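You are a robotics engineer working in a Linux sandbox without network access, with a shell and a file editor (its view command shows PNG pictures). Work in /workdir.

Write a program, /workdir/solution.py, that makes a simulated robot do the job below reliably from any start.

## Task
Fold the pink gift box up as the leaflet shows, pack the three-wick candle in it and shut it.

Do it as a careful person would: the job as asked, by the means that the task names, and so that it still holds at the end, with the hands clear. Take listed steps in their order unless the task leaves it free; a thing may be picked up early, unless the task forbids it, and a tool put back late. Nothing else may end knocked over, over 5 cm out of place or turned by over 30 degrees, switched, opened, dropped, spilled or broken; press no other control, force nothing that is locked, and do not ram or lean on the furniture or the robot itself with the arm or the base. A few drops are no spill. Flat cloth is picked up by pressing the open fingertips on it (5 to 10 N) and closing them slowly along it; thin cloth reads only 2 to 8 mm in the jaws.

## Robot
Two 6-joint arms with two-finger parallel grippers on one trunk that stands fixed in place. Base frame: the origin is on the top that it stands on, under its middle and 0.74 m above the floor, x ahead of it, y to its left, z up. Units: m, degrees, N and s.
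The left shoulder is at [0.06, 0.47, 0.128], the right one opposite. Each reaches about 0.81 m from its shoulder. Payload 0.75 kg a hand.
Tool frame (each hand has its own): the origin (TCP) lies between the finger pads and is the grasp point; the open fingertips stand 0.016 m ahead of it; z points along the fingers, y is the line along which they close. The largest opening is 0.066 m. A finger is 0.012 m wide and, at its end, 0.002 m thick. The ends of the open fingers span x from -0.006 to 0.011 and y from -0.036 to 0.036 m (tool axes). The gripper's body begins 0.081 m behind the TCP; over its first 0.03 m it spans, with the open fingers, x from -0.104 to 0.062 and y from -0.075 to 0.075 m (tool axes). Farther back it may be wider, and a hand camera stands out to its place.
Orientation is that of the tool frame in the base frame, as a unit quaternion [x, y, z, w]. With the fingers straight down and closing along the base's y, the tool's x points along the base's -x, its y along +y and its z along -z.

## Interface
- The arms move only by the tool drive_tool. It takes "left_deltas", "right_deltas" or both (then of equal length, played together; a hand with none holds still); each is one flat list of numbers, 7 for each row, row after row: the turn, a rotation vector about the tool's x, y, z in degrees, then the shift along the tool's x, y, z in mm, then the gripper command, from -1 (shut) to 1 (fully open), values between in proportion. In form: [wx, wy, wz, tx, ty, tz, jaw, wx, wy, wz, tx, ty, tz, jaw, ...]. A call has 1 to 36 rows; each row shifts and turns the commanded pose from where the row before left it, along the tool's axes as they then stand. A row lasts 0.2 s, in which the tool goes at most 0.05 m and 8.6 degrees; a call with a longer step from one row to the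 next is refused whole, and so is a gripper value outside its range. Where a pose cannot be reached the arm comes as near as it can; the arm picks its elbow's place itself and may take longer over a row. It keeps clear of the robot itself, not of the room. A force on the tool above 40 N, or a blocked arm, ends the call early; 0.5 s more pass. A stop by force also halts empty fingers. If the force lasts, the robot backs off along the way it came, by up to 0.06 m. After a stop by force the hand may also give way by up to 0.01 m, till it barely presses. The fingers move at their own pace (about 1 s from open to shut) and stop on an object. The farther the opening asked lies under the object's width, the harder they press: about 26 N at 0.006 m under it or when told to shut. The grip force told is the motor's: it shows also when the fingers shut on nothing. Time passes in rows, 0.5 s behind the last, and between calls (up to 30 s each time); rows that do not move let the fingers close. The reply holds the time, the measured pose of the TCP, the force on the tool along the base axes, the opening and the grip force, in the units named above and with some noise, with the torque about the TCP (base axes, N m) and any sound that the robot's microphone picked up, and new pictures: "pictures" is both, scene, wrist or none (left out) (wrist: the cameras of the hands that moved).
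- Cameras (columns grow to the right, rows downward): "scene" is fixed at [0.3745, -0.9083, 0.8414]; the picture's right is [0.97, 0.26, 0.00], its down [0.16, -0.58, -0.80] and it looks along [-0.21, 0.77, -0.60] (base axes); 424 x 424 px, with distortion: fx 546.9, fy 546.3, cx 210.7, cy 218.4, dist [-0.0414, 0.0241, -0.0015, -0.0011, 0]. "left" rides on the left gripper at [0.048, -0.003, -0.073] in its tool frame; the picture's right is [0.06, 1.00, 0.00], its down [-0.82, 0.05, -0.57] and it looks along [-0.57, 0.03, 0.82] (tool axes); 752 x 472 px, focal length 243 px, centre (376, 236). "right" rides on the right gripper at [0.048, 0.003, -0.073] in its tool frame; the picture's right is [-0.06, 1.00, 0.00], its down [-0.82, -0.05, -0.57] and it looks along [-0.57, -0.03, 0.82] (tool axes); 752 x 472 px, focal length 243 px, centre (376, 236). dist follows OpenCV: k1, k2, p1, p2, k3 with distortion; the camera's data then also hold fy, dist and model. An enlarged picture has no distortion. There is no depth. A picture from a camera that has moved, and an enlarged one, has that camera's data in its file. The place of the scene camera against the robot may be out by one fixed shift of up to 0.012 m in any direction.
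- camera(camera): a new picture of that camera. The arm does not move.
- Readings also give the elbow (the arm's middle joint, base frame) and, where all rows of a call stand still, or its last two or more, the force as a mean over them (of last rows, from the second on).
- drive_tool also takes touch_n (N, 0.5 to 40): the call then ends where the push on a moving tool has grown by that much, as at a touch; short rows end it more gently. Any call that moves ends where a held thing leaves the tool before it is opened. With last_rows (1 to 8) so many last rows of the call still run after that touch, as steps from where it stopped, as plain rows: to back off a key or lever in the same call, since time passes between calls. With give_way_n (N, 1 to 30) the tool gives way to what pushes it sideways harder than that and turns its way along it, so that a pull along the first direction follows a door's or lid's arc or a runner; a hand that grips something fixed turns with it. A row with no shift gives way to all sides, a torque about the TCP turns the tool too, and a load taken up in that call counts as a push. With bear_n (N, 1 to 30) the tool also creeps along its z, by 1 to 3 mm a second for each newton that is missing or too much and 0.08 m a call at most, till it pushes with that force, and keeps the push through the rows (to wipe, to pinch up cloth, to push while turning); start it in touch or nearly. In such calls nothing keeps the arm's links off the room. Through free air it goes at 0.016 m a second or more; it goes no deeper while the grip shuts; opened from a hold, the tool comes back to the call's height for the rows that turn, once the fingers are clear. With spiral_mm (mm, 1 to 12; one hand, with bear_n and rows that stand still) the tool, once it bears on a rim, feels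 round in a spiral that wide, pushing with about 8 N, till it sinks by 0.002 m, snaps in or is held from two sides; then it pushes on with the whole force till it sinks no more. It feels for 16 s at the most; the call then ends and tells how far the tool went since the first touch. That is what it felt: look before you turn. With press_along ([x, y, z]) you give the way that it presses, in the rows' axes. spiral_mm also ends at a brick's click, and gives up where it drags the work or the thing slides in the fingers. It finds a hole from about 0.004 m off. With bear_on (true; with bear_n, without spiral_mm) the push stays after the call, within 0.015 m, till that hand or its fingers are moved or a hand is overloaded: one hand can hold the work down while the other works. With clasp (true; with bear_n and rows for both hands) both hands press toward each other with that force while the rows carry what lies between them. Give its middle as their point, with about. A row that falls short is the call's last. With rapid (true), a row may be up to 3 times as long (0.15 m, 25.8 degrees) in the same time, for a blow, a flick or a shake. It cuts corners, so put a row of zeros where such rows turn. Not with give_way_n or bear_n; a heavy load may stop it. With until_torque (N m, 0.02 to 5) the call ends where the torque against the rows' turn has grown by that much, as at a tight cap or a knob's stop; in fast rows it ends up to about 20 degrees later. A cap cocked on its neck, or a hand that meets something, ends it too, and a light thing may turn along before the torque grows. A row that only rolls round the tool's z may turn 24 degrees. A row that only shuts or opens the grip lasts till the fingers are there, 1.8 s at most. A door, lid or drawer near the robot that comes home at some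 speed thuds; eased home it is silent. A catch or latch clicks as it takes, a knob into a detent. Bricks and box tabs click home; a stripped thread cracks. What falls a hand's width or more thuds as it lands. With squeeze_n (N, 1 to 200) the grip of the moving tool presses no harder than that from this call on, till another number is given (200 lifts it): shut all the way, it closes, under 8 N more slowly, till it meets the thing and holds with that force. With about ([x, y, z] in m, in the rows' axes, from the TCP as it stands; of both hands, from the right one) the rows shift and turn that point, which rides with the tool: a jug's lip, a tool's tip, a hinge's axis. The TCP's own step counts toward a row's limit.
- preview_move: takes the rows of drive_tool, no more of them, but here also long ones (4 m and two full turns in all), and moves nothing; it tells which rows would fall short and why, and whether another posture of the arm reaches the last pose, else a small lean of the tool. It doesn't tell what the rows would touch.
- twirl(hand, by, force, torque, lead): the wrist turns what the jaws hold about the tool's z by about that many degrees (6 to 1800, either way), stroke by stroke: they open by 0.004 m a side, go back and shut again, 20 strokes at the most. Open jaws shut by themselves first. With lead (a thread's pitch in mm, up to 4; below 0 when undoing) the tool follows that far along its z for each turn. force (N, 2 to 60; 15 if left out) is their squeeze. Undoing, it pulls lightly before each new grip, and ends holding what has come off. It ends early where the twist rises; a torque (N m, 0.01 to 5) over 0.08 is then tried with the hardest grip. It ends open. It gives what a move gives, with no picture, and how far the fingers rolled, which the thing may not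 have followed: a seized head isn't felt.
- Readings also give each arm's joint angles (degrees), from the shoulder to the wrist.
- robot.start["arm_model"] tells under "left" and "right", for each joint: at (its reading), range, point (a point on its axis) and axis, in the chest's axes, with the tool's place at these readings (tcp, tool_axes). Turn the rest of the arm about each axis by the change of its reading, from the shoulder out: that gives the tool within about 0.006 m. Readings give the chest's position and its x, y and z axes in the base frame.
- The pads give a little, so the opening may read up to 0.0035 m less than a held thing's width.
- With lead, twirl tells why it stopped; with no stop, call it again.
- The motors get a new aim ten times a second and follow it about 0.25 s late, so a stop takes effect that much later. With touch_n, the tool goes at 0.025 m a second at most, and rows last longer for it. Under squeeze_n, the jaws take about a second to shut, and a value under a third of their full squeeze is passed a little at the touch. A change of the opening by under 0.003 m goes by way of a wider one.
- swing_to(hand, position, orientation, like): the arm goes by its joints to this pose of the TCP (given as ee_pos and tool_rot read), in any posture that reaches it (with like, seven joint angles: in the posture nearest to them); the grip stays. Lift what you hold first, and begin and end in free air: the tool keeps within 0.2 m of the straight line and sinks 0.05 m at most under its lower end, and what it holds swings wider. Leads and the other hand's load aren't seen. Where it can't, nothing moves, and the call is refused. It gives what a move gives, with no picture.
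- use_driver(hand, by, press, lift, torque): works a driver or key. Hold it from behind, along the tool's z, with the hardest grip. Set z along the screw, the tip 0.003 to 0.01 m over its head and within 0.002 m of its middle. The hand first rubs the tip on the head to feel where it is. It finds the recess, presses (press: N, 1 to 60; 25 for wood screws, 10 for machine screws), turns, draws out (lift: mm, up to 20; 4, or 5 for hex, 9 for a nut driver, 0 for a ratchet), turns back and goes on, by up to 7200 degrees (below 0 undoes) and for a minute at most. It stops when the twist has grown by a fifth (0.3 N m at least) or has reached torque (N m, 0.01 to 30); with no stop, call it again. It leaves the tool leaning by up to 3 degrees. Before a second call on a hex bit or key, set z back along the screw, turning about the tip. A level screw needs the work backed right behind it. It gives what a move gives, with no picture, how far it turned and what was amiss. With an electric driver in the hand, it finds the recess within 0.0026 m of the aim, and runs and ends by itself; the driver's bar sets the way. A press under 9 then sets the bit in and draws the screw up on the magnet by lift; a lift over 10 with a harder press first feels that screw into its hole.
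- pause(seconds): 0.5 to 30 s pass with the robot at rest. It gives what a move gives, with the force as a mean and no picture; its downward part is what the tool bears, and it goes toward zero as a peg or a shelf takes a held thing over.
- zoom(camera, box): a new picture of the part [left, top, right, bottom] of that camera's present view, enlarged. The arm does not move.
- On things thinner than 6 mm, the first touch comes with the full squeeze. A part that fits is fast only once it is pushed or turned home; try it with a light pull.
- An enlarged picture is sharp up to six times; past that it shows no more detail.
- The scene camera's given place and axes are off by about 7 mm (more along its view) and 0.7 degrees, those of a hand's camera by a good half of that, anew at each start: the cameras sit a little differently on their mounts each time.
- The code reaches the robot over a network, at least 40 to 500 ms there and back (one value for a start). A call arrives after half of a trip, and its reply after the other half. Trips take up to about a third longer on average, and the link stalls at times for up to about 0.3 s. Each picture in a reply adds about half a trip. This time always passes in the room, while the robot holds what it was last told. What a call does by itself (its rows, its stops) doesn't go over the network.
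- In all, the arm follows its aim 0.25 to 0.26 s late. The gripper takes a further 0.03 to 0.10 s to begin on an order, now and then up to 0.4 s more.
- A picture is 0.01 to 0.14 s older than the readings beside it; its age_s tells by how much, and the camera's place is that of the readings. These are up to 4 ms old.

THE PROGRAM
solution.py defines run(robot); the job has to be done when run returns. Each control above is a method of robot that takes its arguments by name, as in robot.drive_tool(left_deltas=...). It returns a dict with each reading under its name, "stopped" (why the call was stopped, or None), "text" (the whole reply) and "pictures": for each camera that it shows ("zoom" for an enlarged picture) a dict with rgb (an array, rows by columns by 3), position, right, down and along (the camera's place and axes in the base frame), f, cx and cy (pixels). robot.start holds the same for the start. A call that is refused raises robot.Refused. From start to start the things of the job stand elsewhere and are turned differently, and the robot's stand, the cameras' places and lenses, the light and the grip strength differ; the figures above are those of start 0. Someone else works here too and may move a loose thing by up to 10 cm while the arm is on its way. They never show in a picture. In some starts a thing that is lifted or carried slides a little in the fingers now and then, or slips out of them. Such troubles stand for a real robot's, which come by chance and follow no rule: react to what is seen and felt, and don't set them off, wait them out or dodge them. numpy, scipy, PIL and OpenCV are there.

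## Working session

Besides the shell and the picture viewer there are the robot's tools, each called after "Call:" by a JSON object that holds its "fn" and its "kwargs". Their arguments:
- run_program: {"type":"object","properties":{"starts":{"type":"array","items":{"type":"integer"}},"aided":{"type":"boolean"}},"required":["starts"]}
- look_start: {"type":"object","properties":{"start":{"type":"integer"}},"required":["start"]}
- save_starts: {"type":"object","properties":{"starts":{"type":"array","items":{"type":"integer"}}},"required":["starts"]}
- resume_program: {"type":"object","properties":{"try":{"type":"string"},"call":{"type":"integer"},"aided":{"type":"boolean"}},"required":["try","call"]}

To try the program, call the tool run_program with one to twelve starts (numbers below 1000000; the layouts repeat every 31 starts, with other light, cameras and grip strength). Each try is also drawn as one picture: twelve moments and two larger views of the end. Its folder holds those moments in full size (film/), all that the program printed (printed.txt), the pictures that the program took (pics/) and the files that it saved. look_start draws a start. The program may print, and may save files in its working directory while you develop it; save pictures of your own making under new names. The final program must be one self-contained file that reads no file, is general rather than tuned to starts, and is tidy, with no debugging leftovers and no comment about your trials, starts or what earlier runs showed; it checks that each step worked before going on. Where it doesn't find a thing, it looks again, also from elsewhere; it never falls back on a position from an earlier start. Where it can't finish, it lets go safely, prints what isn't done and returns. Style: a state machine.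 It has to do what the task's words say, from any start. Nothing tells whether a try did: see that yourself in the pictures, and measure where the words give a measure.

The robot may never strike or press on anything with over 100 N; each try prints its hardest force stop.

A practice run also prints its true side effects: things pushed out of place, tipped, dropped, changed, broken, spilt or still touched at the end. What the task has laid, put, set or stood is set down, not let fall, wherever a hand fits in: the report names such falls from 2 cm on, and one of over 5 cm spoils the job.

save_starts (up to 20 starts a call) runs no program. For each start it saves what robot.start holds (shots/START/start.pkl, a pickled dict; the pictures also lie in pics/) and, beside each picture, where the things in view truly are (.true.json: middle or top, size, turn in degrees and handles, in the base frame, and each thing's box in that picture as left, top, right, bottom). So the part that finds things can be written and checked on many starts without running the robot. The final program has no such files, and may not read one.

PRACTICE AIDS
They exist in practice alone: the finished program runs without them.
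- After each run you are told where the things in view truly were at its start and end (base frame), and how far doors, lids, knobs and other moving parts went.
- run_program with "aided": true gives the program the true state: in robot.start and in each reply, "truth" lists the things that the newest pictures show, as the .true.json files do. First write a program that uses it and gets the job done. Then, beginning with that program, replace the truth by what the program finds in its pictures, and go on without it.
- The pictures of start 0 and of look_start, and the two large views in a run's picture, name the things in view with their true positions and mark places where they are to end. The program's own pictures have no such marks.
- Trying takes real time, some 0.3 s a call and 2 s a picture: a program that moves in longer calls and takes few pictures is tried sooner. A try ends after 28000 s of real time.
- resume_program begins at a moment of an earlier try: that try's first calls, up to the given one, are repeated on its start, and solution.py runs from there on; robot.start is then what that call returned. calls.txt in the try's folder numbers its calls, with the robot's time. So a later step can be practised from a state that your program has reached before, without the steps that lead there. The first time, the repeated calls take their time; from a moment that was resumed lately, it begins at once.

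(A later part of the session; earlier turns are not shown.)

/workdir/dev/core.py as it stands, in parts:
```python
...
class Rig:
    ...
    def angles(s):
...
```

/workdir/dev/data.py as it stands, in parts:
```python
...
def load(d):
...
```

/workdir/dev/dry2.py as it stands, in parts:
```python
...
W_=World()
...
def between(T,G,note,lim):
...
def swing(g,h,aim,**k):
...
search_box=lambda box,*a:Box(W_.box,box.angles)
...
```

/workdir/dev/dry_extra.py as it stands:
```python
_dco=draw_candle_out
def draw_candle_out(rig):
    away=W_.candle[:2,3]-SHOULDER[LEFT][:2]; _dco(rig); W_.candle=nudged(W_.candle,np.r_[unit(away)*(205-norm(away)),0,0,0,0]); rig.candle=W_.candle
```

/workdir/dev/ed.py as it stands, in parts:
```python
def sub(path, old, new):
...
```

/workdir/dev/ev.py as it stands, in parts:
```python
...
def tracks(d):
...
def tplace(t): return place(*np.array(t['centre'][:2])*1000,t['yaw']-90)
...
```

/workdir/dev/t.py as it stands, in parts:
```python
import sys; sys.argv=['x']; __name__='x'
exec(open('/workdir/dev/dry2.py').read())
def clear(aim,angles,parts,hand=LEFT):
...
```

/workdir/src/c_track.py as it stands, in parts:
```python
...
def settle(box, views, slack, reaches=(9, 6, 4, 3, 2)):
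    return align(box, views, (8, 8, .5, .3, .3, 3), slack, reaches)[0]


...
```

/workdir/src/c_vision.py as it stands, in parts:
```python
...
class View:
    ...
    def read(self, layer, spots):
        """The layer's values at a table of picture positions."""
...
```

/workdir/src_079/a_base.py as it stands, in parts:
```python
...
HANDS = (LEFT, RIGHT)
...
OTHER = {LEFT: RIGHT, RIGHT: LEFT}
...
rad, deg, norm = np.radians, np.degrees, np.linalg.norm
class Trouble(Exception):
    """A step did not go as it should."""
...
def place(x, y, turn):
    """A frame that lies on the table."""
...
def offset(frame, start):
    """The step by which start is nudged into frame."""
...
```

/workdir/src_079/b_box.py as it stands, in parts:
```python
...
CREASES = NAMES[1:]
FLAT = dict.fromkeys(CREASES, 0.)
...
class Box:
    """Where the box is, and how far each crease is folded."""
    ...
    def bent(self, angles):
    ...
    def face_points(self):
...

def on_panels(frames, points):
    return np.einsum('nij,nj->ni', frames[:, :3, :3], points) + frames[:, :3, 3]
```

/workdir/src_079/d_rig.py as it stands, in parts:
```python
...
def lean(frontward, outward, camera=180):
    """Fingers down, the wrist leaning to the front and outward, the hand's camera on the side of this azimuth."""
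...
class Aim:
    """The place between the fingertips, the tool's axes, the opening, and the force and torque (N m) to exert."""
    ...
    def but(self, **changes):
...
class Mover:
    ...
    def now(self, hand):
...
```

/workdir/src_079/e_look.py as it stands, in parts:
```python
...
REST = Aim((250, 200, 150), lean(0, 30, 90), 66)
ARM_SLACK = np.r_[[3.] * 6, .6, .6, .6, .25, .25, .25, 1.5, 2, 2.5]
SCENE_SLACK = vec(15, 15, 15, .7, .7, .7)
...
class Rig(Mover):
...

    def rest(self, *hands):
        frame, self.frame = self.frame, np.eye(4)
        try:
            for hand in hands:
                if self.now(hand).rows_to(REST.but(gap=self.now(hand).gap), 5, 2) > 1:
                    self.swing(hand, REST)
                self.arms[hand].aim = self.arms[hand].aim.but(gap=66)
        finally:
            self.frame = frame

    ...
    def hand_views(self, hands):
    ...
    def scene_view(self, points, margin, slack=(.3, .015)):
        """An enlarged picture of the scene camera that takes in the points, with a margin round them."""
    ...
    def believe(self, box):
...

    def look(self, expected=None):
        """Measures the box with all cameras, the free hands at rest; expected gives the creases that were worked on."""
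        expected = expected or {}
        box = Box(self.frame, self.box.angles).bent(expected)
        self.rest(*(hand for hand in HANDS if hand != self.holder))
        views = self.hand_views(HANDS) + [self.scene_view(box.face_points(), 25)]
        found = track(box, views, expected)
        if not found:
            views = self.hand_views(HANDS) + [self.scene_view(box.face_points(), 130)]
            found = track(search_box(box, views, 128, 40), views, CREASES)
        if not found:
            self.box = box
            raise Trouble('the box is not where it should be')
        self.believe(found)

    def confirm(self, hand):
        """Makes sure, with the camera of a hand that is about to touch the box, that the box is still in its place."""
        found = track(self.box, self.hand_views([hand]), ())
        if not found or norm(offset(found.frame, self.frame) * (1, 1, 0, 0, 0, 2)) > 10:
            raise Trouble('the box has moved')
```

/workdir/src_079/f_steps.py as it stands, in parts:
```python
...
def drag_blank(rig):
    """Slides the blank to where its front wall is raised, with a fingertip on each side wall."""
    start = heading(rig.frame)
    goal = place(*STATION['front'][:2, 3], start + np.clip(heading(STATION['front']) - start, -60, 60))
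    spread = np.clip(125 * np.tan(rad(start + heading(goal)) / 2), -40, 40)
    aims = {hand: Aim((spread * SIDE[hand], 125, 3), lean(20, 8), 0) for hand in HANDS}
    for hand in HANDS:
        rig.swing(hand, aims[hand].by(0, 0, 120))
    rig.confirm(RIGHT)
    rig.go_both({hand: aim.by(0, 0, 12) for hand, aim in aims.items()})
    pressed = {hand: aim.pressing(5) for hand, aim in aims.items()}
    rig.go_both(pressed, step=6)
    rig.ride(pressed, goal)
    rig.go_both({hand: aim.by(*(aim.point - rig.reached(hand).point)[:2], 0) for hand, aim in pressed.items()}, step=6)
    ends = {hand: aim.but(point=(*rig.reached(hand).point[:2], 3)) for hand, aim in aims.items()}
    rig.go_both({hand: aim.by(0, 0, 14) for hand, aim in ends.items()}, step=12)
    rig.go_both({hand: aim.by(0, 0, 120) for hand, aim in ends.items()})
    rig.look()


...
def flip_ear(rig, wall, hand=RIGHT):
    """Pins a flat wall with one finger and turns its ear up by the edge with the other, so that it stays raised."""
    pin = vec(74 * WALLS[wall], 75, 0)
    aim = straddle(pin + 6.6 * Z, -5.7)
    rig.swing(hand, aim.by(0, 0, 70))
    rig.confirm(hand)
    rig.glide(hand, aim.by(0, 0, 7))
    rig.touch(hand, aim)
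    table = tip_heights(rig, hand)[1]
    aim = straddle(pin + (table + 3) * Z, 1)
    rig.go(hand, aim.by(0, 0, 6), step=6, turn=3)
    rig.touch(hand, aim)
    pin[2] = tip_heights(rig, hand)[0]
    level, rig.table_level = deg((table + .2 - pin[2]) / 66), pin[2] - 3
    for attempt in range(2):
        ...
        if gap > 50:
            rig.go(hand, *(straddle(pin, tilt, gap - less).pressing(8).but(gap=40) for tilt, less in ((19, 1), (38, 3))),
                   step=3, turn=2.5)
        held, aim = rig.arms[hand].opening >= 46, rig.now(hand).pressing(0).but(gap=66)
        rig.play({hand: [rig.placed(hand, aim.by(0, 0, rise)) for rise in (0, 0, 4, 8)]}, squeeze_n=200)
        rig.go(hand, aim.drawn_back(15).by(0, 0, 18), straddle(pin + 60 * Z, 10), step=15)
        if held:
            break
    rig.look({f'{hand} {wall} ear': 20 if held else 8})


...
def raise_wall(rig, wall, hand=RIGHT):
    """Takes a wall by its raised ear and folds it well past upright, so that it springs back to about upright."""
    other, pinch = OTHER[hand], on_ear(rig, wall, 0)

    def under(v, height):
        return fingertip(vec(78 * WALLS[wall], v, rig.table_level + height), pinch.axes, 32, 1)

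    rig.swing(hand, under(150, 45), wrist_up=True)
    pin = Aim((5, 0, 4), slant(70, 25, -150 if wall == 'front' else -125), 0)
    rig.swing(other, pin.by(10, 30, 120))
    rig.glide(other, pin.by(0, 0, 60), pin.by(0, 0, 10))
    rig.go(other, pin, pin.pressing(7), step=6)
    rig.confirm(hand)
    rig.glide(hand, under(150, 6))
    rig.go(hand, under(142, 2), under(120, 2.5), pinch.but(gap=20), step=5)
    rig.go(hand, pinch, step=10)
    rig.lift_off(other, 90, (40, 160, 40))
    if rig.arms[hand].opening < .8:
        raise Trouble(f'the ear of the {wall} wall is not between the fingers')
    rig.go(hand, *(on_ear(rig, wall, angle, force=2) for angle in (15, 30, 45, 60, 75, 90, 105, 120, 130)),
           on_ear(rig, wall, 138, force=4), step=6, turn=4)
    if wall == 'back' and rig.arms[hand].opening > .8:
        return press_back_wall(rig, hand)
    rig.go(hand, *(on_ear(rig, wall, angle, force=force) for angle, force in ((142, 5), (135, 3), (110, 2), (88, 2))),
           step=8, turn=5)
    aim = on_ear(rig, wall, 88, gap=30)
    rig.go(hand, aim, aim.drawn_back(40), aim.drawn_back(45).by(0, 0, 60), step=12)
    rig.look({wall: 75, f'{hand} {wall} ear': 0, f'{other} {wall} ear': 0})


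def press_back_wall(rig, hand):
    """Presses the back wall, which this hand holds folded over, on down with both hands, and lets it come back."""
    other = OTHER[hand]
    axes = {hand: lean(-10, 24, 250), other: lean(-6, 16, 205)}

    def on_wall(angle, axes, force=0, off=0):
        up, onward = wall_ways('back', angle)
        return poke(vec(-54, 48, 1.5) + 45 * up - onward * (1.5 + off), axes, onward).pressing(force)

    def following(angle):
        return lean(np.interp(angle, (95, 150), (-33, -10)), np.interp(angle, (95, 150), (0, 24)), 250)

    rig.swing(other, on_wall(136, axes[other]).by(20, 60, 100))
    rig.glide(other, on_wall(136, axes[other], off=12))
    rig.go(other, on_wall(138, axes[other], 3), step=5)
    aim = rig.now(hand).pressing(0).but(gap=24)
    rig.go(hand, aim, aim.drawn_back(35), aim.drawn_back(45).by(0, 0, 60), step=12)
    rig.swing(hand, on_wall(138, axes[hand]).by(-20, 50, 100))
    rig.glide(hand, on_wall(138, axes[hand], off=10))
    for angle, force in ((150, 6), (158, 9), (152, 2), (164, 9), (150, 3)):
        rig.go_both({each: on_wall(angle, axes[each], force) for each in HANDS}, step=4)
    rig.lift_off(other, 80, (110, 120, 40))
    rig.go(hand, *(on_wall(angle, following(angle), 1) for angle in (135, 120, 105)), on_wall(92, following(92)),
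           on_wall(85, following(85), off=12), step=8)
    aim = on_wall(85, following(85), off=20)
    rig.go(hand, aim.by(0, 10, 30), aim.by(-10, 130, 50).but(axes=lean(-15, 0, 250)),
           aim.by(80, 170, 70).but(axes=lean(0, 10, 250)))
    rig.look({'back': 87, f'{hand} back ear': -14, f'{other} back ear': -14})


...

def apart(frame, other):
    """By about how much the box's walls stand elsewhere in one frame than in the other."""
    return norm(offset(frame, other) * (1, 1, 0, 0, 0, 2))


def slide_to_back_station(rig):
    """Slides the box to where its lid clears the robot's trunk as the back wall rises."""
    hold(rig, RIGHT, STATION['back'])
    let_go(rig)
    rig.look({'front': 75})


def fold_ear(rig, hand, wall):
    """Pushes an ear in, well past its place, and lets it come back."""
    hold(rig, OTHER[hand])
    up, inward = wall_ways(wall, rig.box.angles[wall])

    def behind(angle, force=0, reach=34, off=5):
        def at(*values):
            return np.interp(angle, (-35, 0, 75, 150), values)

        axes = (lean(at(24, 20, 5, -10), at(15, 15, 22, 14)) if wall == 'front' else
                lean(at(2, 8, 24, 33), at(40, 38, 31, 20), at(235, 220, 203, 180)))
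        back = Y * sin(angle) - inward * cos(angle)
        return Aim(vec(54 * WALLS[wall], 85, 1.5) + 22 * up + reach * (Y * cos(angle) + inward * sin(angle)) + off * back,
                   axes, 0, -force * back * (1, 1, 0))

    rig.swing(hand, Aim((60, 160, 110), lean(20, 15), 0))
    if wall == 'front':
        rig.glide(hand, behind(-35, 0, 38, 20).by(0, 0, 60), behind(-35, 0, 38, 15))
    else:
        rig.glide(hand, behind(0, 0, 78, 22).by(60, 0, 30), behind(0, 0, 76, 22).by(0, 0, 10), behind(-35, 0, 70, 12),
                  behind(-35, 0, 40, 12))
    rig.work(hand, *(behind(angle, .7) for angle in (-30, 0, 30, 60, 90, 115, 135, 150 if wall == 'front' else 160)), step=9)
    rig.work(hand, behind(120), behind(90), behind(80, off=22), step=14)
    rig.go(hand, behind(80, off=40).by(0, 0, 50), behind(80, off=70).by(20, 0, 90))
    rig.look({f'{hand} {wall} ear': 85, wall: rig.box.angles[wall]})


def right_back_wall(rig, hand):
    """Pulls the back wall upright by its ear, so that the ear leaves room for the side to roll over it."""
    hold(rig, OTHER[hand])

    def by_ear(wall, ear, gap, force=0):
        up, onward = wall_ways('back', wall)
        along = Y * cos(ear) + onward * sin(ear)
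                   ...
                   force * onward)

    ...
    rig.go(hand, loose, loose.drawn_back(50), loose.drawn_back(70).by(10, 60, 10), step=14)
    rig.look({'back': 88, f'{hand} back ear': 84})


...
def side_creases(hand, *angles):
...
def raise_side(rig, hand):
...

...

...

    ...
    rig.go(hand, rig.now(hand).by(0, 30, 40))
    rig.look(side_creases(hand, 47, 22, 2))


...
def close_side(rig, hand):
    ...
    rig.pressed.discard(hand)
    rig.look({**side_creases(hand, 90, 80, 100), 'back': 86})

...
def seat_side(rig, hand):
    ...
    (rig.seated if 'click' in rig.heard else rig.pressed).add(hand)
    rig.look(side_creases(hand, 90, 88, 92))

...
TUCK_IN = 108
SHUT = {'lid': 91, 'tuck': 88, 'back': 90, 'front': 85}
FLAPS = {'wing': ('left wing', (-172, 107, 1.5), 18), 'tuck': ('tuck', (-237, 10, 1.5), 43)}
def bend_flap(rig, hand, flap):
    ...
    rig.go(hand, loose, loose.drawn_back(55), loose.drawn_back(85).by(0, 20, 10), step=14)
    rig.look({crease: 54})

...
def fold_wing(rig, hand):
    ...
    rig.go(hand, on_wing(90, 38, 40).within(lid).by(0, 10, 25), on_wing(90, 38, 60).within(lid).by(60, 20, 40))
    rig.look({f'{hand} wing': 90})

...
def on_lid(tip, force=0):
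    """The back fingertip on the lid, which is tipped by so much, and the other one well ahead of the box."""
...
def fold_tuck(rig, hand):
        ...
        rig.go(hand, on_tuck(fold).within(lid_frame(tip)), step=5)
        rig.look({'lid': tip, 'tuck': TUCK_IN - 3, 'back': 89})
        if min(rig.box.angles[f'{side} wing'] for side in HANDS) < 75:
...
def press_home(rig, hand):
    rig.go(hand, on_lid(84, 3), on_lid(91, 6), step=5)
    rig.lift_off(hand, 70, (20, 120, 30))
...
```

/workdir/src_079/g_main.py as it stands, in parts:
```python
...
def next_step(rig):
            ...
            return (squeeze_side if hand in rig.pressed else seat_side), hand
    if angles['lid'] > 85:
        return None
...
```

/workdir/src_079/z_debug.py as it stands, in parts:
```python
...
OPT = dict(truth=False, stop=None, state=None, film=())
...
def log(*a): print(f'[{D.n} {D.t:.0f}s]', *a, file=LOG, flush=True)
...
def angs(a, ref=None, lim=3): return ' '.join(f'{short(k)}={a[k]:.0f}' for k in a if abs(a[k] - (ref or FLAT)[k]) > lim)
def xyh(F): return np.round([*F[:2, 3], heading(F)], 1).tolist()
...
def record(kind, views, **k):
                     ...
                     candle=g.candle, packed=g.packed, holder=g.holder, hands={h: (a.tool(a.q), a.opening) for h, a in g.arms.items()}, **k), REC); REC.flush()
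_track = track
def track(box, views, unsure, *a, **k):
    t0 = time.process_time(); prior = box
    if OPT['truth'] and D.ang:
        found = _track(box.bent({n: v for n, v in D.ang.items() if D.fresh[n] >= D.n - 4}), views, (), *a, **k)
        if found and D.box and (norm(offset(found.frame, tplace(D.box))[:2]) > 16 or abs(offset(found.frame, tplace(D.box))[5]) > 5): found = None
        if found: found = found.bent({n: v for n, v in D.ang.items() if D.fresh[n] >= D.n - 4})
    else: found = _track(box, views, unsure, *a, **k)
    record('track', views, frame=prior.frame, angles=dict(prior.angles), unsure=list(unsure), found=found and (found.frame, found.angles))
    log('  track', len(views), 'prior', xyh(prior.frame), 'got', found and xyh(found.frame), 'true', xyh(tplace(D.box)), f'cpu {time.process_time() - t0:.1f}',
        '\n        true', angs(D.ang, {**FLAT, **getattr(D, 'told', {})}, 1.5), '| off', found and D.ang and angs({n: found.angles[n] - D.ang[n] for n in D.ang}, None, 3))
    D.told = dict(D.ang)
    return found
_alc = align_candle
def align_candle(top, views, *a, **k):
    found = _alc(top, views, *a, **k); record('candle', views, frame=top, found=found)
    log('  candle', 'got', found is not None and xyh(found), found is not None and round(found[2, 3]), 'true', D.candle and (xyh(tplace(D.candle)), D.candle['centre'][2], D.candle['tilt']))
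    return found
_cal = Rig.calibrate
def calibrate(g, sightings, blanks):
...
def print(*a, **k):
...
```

```bash
cat /tmp/bash_jobs.1000/4357dafd818d/stdout /tmp/bash_jobs.1000/4357dafd818d/stderr
```

```text
079_start1 cpu 98 for 35, scans 0
079_start10 cpu 100 for 35, scans 0
079_start19 cpu 77 for 33, scans 0
079_start2 cpu 87 for 34, scans 0
9:22 29 roll_side left: Ltop*=90(82) Linn*=60(97)
9:22 39 bend_flap right wing:  frame[0.1, -4.3, -0.3]
079_start22 cpu 76 for 32, scans 0
9:3 17 fold_ear left back: Lfear=87(75)
9:3 19 fold_ear right front: Lfear=85(75)
9:3 20 fold_ear right front: Lfear=85(75)
9:3 21 fold_ear right back: Lfear=84(75)
9:3 22 right_back_wall right: Lfear=84(75)
9:3 23 raise_side right: Lfear=82(75)
9:3 24 right_back_wall right: Lfear=82(75)
9:3 31 roll_side left: Lfear=82(90)
079_start3 cpu 100 for 28, scans 0
079_start4 cpu 69 for 33, scans 0
079_start5 cpu 86 for 35, scans 0
6:29 3 shut_lid right:  frame[-6.4, -0.6, 2.7]
076_start29 cpu 15 for 3, scans 0
4:29 2 shut_lid right: bac*=84(89) lid*=23(12) tuc*=110(131)
4:29 3 recover:  frame[1.8, -3.0, -0.1]
4_start29 6 shut_lid right NONE (aided none)
074_start29 cpu 97 for 5, scans 0
077_start29 cpu 22 for 2, scans 0
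8:29 1 shut_lid right:  frame[2.7, 10.3, -0.6]
8:29 2 shut_lid right: tuc*=105(89) frame[-0.6, 3.4, -0.2]
078_start29 cpu 38 for 2, scans 0
5:0 22 right_back_wall right: Rwin*=2(13)
5:0 32 seat_side right: Lbear=79(89)
5:0 33 recover: Lbear*=80(89) Rtop*=93(86)
5:0 34 pack_candle: Lbear=80(89) Rtop=94(86)
5:0 36 fold_wing right: Lbear=80(89) Rtop=94(86)
5:0 37 fold_wing right: Lbear=80(89) Rbear=82(89) Rtop=93(86)
5:0 39 shut_lid right: Rbear=82(89) Rwin=91(82) Rtop=94(86)
5:0 40 shut_lid right: Rtop=93(86) frame[4.4, 2.0, 5.2]
5:0 44 shut_lid right: tuc=126(-83)
5_start0 45 recover NONE (aided ok)
065_start0 cpu 145 for 30, scans 0
1_start29 7 shut_lid right NONE (aided none)
1:29 8 shut_lid right: Ltop*=94(87)
1:29 9 recover: Lwin*=96(103) Ltop*=97(87)
1:29 11 shut_lid right: Ltop=97(87)
1:29 12 shut_lid right: Ltop=98(87)
1:29 13 shut_lid right: bac=99(92) lid=11(24) tuc*=10(1) Ltop=98(87)
1_start29 14 recover NONE (aided none)
1:29 15 recover: Ltop*=97(87)
1:29 17 recover: Ltop*=99(87)
071_start29 cpu 131 for 12, scans 0
flip_ear:front ear1 -0.7..0.5 | raise_wall:front3 -0.2..0.4 | raise_wall:front ear3 -0.6..0.4 | slide_to_back_station:front1 -0.5..0.3 | flip_ear:back ear1 -0.7..0.0 | raise_wall:back3 -0.4..0.7 | raise_wall:back ear3 -0.2..0.9 | fold_ear:front1 -0.6..1.2 | fold_ear:front ear2 0.4..2.3 | fold_ear:front2 -0.7..1.5 | fold_ear:back ear2 0.3..1.9 | fold_ear:back2 -0.1..0.7 | right_back_wall:back2 -0.3..0.6 | right_back_wall:back ear2 1.1..2.3 | raise_side:outer4 0.4..0.8 | raise_side:top4 -3.5..-0.5 | raise_side:inner4 -0.2..2.0 | raise_side:back4 -0.6..0.0 | right_back_wall:back3 -0.3..0.4 | right_back_wall:back ear3 0.5..0.5 | roll_side:outer4 -4.5..0.4 | roll_side:top4 -2.4..8.0 | roll_side:inner4 -37.3..3.2 | roll_side:back4 -0.5..0.1 | seat_side:outer3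 0.5..0.6 | seat_side:top3 -0.8..1.5 | seat_side:inner3 -0.7..1.5 | raise_side:front1 -3.2..1.3 | raise_side:top3 -1.7..-0.7 | raise_side:inner3 -0.6..0.2 | bend_flap:wing1 -2.4..3.1 | fold_wing:wing1 -0.9..5.0 | bend_flap:tuck1 -4.0..3.1 | shut_lid:lid3 -0.3..2.8 | shut_lid:tuck3 -2.1..1.7 | shut_lid:back3 -2.2..0.2 | shut_lid:lid4 -1.9..-0.2 | press_lid:lid4 -2.0..-2.0 | pack_candle:lid1 0.1..0.1 | shut_lid:tuck4 -1.3..-1.3
```

```bash
cd /workdir && export OMP_NUM_THREADS=1; python3 - <<'E'
exec(open('/workdir/dev/ev.py').read())
res=pickle.load(open('/workdir/dev/ev1.pkl','rb'))
for D in sorted({x[0] for x in res}):
    print(D,end=' ')
    for d,i,s,F,a,err,e,dbg in res:
        if d==D and (d[:3]!='079' or i>30) and d[:3]!='065':
            r=tracks(d)[i]; o=offset(F,tplace(r['tbox'])); print(f"{o[0]:.0f},{o[1]:.0f}{'t' if 'tuck' in e and r['holder'] and len(e)==3 else ''}",end=' ')
    print()
E
H=450 python3 dev/ev2.py 078_start29 1
```

```text
065_start0 
071_start29 -6,-2 -7,-3 -8,-2 -8,-2 -8,-2 -8,-2 -8,-0 -8,-1 -8,-0 -8,-1 -7,1 -8,-2 
074_start29 -7,-3 -10,-3t -8,-1 -8,-3t -7,0 
076_start29 -8,-2t -7,-3t -7,-1 
077_start29 -8,-2t -7,-2 
078_start29 -5,8t -8,3 
079_start1 6,1 6,1 5,1 6,2 6,1 6,1 6,0 5,-0 5,-0 5,-0 5,-0t 4,-1t 5,1 6,2 
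079_start10 -4,-1 -4,-1 -4,-0 -4,-0 -4,-1 -4,-0 -4,-1 -5,-0 -4,-0 -5,0 -5,-0 -4,-0 -4,-1t -4,-1 
079_start19 0,-0 1,-1 1,0 1,0 -0,0 1,-0 1,-1 -0,-1 1,-1 1,-1 -1,-2t 0,1 
079_start2 4,1 4,1 4,1 4,1 4,2 4,1 4,1 4,1 4,1 4,0t 4,1t 4,0t 4,-1 
079_start22 3,-1 3,-1 3,-1 3,-1 3,-1 3,-2 3,1 3,-1 4,-1 4,-1t 4,-1 
079_start3 -4,1 -4,2 -4,1 -4,1 -4,1 -4,1 -4,1 
079_start4 -0,1 -0,2 -0,2 -0,2 -1,2 -0,2 -0,2 -1,2 -1,2 -1,2 -0,2t -1,2 
079_start5 6,4 6,5 6,4 7,5 7,5 7,5 6,4 6,5 6,4 6,4 5,3t 5,2t 5,2t 6,5 
truth merit 1079.0 [[-0.6, 0.3, -1.5, 0.3, 0.0, -0.1], [0.1, 0.2, 0.6, 0.1, 0.0, -0.0], [0.1, -0.1, 0.1, -0.0, -0.0, 0.0]]
found merit 959.9
```

View /workdir/pics/m1.png

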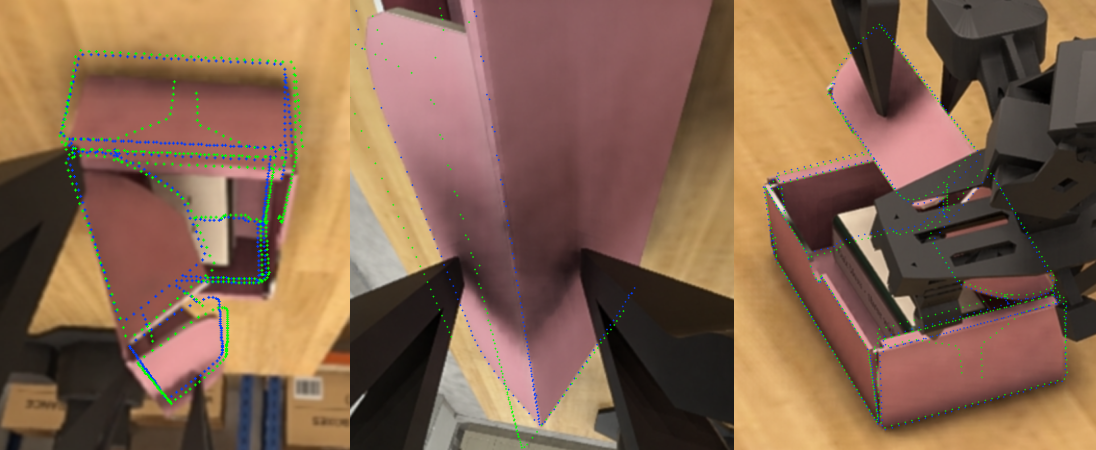

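```bash
cd /workdir && python3 - <<'E'
exec(open('/workdir/dev/ed.py').read())
sub(T,"(8, 8, .5, .3, .3, 3)","(8, 8, 1.5, 1, 1, 3)")
between(L,"    def look(self",None,'''    def look(self, expected=None):
        """Measures the box, with the free hands at rest; expected gives the creases that were worked on."""
        expected = expected or {}
        before = Box(self.frame, self.box.angles)
        starts = [before.bent(expected), before] if expected else [before]
        free = [hand for hand in HANDS if hand != self.holder]
        locked = [name for name in CREASES if name.split()[0] in self.seated and 'wing' not in name]
        self.rest(*free)
        views = self.hand_views(free) + [self.scene_view(starts[0].face_points(), 25)]
        found = track(starts, views, expected, locked)
        if not found:
            self.rest(*free, spot=LOOKOUT)
            views = self.hand_views(free) + [self.scene_view(starts[0].face_points(), 130)]
            self.rest(*free)
            found = track([*starts, *(search_box(box, views, 128, 40) for box in starts)], views, CREASES)
        if not found:
            self.box = starts[0]
            raise Trouble('the box is not as it should be')
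        self.seated = {hand for hand in self.seated if found.angles[f'{hand} outer'] > 80}
        self.believe(found)

    def confirm(self, hand):
        """Makes sure with this hand's camera, just before the box is touched, that it is still in its place."""
        views = self.hand_views([hand])
        found = settle(self.box, views, dict.fromkeys(CREASES, 1), (14, 9, 6, 4, 3, 2))
        if agreement(found, views) < .3 or apart(found.frame, self.frame) > 10:
            raise Trouble('the box has moved')

''')
sub(L,"""    def rest(self, *hands):
""","""    def rest(self, *hands, spot=REST):
""")
sub(L,"""REST.but(gap=self.now(hand).gap), 5, 2) > 1:
                    self.swing(hand, REST)""","""spot.but(gap=self.now(hand).gap), 5, 2) > 1:
                    self.swing(hand, spot)""")
sub(L,"ARM_SLACK =","LOOKOUT = Aim((310, 230, 180), lean(14, 22, 70), 66)\nARM_SLACK =")
sub(F,'''def apart(frame, other):
    """By about how much the box's walls stand elsewhere in one frame than in the other."""
    return norm(offset(frame, other) * (1, 1, 0, 0, 0, 2))


''','')
sub('/workdir/src/b_box.py','''def on_panels(''','''def apart(frame, other):
    """By about how much the box's walls stand elsewhere in one frame than in the other."""
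    return norm(offset(frame, other) * (1, 1, 0, 0, 0, 2))


def on_panels(''')
sub(F,"ear': 20 if held else 8})","ear': 19 if held else 8})")
sub(F,"rig.look({wall: 75, f'{hand} {wall} ear': 0, f'{other} {wall} ear': 0})","rig.look({wall: 72, f'{hand} {wall} ear': 2, f'{other} {wall} ear': 0})")
sub(F,"rig.look({'back': 87, f'{hand} back ear': -14, f'{other} back ear': -14})","rig.look({'back': 90, f'{hand} back ear': -26, f'{other} back ear': -26})")
sub(F,"rig.look({'front': 75})","rig.look({'front': 73})")
sub(F,"rig.look({f'{hand} {wall} ear': 85, wall: rig.box.angles[wall]})","rig.look({f'{hand} front ear': 86} if wall == 'front' else {f'{hand} back ear': 78, 'back': 74})")
sub(F,"rig.look({'back': 88, f'{hand} back ear': 84})","rig.look({'back': 90, f'{hand} back ear': 79, f'{hand} outer': min(38, rig.box.angles[f'{hand} outer'])})")
sub(F,"rig.look(side_creases(hand, 47, 22, 2))","rig.look({**side_creases(hand, 46, 23, 2), 'back': 85})")
sub(F,"side_creases(hand, 90, 80, 100)","side_creases(hand, 90, 81, 98)")
sub(F,"    rig.look(side_creases(hand, 90, 88, 92))","    rig.look({**side_creases(hand, 90, 90, 90), f'{hand} front ear': 90, f'{hand} back ear': 90})")
sub(F,"""    rig.confirm(hand)
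    aside""","""    rig.confirm(OTHER[hand])
    aside""")
sub(F,"rig.look({crease: 54})","rig.look({crease: 51})")
sub(F,"rig.look({f'{hand} wing': 90})","rig.look({f'{hand} wing': 87})")
sub(F,"rig.look({'lid': tip, 'tuck': TUCK_IN - 3, 'back': 89})","rig.look({'lid': tip - 4, 'tuck': TUCK_IN - 3, 'back': 91})")
sub(F,"SHUT = {'lid': 91, 'tuck': 88, 'back': 90, 'front': 85}","SHUT = {'lid': 90, 'tuck': 90, 'back': 90, 'front': 87}")
sub(F,"on_lid(84, 3), on_lid(91, 6), step=5)","on_lid(84, 3), on_lid(91, 7), on_lid(93, 12), step=5)")
sub(G,"if angles['lid'] > 85:","if angles['lid'] + angles['back'] > 177.5:")
sub(G,"        rig.look()\n    rig.upset","        rig.look(rig.box.angles)\n    rig.upset")
Z='/workdir/src/z_debug.py'
between(Z,"_track = track","_alc = ",'''_track = track
def track(starts, views, unsure, *a):
    t0 = time.process_time(); prior = starts[0]
    found = _track(starts, views, unsure, *a); raw = found
    fresh = {n: v for n, v in D.ang.items() if D.fresh[n] >= D.n - 2}
    if OPT['truth'] and found: found = found.bent(fresh)
    record('track', views, frame=prior.frame, angles=dict(prior.angles), before=dict(starts[-1].angles), unsure=list(unsure), fixed=a and list(a[0]), found=raw and (raw.frame, raw.angles))
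    log('  track', len(views), 'prior', xyh(prior.frame), 'got', found and xyh(found.frame), 'true', xyh(tplace(D.box)), f'cpu {time.process_time() - t0:.1f}', raw and f'agree {agreement(raw, views):.2f}',
        '\\n        saw', raw and angs(raw.angles, {**FLAT, **getattr(D, 'told', {})}, 1.5), '| off', raw and fresh and angs({n: raw.angles[n] - fresh[n] for n in fresh}, None, 3))
    if raw: D.told = dict(raw.angles)
    return found
_agree = agreement
def agreement(box, views):
    out = _agree(box, views)
    if sys._getframe(1).f_code.co_name == 'confirm':
        record('confirm', views, frame=D.g.frame, angles=box.angles, found=(box.frame, box.angles)); log(f'  confirm {out:.2f} apart {apart(box.frame, D.g.frame):.1f}')
    return out
''')
E
cat dev/sm.py; cat dev/mkd.py; dev/mk2.sh && timeout 500 python3 dev/dry2.py 2 q 2>&1 | tail -5 | cut -c1-200
```

```text
"sm.py RUN [starts]: one-line-per-step summary"
import sys,glob,re
for d in sorted(glob.glob(f'/workdir/runs/{sys.argv[1]}_start*')):
    if sys.argv[2:] and d.split('start')[-1] not in sys.argv[2:]: continue
    print('#####',d.split('/')[-1]); out=[]
    for l in open(d+'/log.txt'):
        m=re.match(r'\[(\d+) (\d+)s\] (.*)',l)
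        if not m: continue
        t=m[3].strip()
        if t.startswith('=='): out.append(f'{m[1]}:'+t[3:].replace('left','L').replace('right ','R ').replace(' right',' R').replace('front','f').replace('back','b').replace(' ','.'))
        elif t.startswith('PRINT'): out.append('<<'+t[6:].split(' - ')[-1][:60]+'>>')
        elif t.startswith('STOP'): out.append(f'!{m[1]}'+('held' if 'left the' in t else 'force' if 'force' in t else 'blocked'))
        elif 'heard' in t: out.append('('+t.split(':')[-1].strip()+')')
        elif t.startswith(('CRASH','finished')): out.append(t)
    print(' '.join(out))
"mkd.py key=value ... [from=TRY:STEPTEXT[:k]] : debug build"
import sys,pickle,base64,glob,subprocess
subprocess.run(['/workdir/dev/mk2.sh','z_debug.py']); opt={}
for a in sys.argv[1:]:
    k,v=a.split('=',1)
    if k=='from':
        t,n=v.split(':'); d=glob.glob(f'/workdir/runs/{t}*')[0]; f=open(d+'/snaps.pkl','rb'); S={}
        while True:
            try: x=pickle.load(f); S[x['n']]=x
            except EOFError: break
        x=S[int(n)]; opt['state']=base64.b64encode(pickle.dumps(x)); print(d.split('/')[-1],x['n'],x['step'])
    else: opt[k]=v.split(',') if k=='film' else eval(v) if k=='attrs' else v
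open('/workdir/solution.py','a').write(f'OPT.update({opt!r})\n')
  File "<string>", line 1835, in run
  File "<string>", line 1060, in drag_blank
  File "<string>", line 1024, in confirm
  File "<string>", line 556, in agreement
ValueError: need at least one array to concatenate
```

```bash
cd /workdir && grep -n "track\|hand_views\|def look\|\.look\b" dev/dry2.py
```

```text
146:Rig.hand_views=lambda g,hands:[]
155:def track(box,views,unsure,*a,**k): fake.t+=3; return Box(W_.box,box.angles)
```

```bash
cd /workdir && python3 - <<'E'
s=open('/workdir/dev/dry2.py').read()
s=s.replace("def track(box,views,unsure,*a,**k): fake.t+=3; return Box(W_.box,box.angles)","def track(starts,views,unsure,*a,**k): fake.t+=3; return Box(W_.box,starts[0].angles)\nRig.confirm=lambda g,hand:None")
open('/workdir/dev/dry2.py','w').write(s)
E
timeout 500 python3 dev/dry2.py 2 q 2>&1 | tail -8 | cut -c1-200; python3 dev/mkd.py
```

```text
   play 280 shut_lid:1724>press_home:1731 ('right', array([ 60.,  25.,  87.,  17.,  57., -36.]))
   play 281 shut_lid:1724>press_home:1731 ('right', array([ 49.,   4.,  99.,  18.,  68., -46.]))
   play 282 shut_lid:1725 ('left', array([-55.,   3., 124., -41.,  30., -23.]))
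   play 283 shut_lid:1725 ('left', array([-48., -12., 126., -34.,  44., -28.]))
   swing 284 shut_lid:1726 left [-41. -18. 126. -28.  54.  62.]
   swing 285 shut_lid:1726 right [ 41. -18. 126.  28.  54. -62.]
The candle is packed and the box is shut.
calls 285 time 820
```

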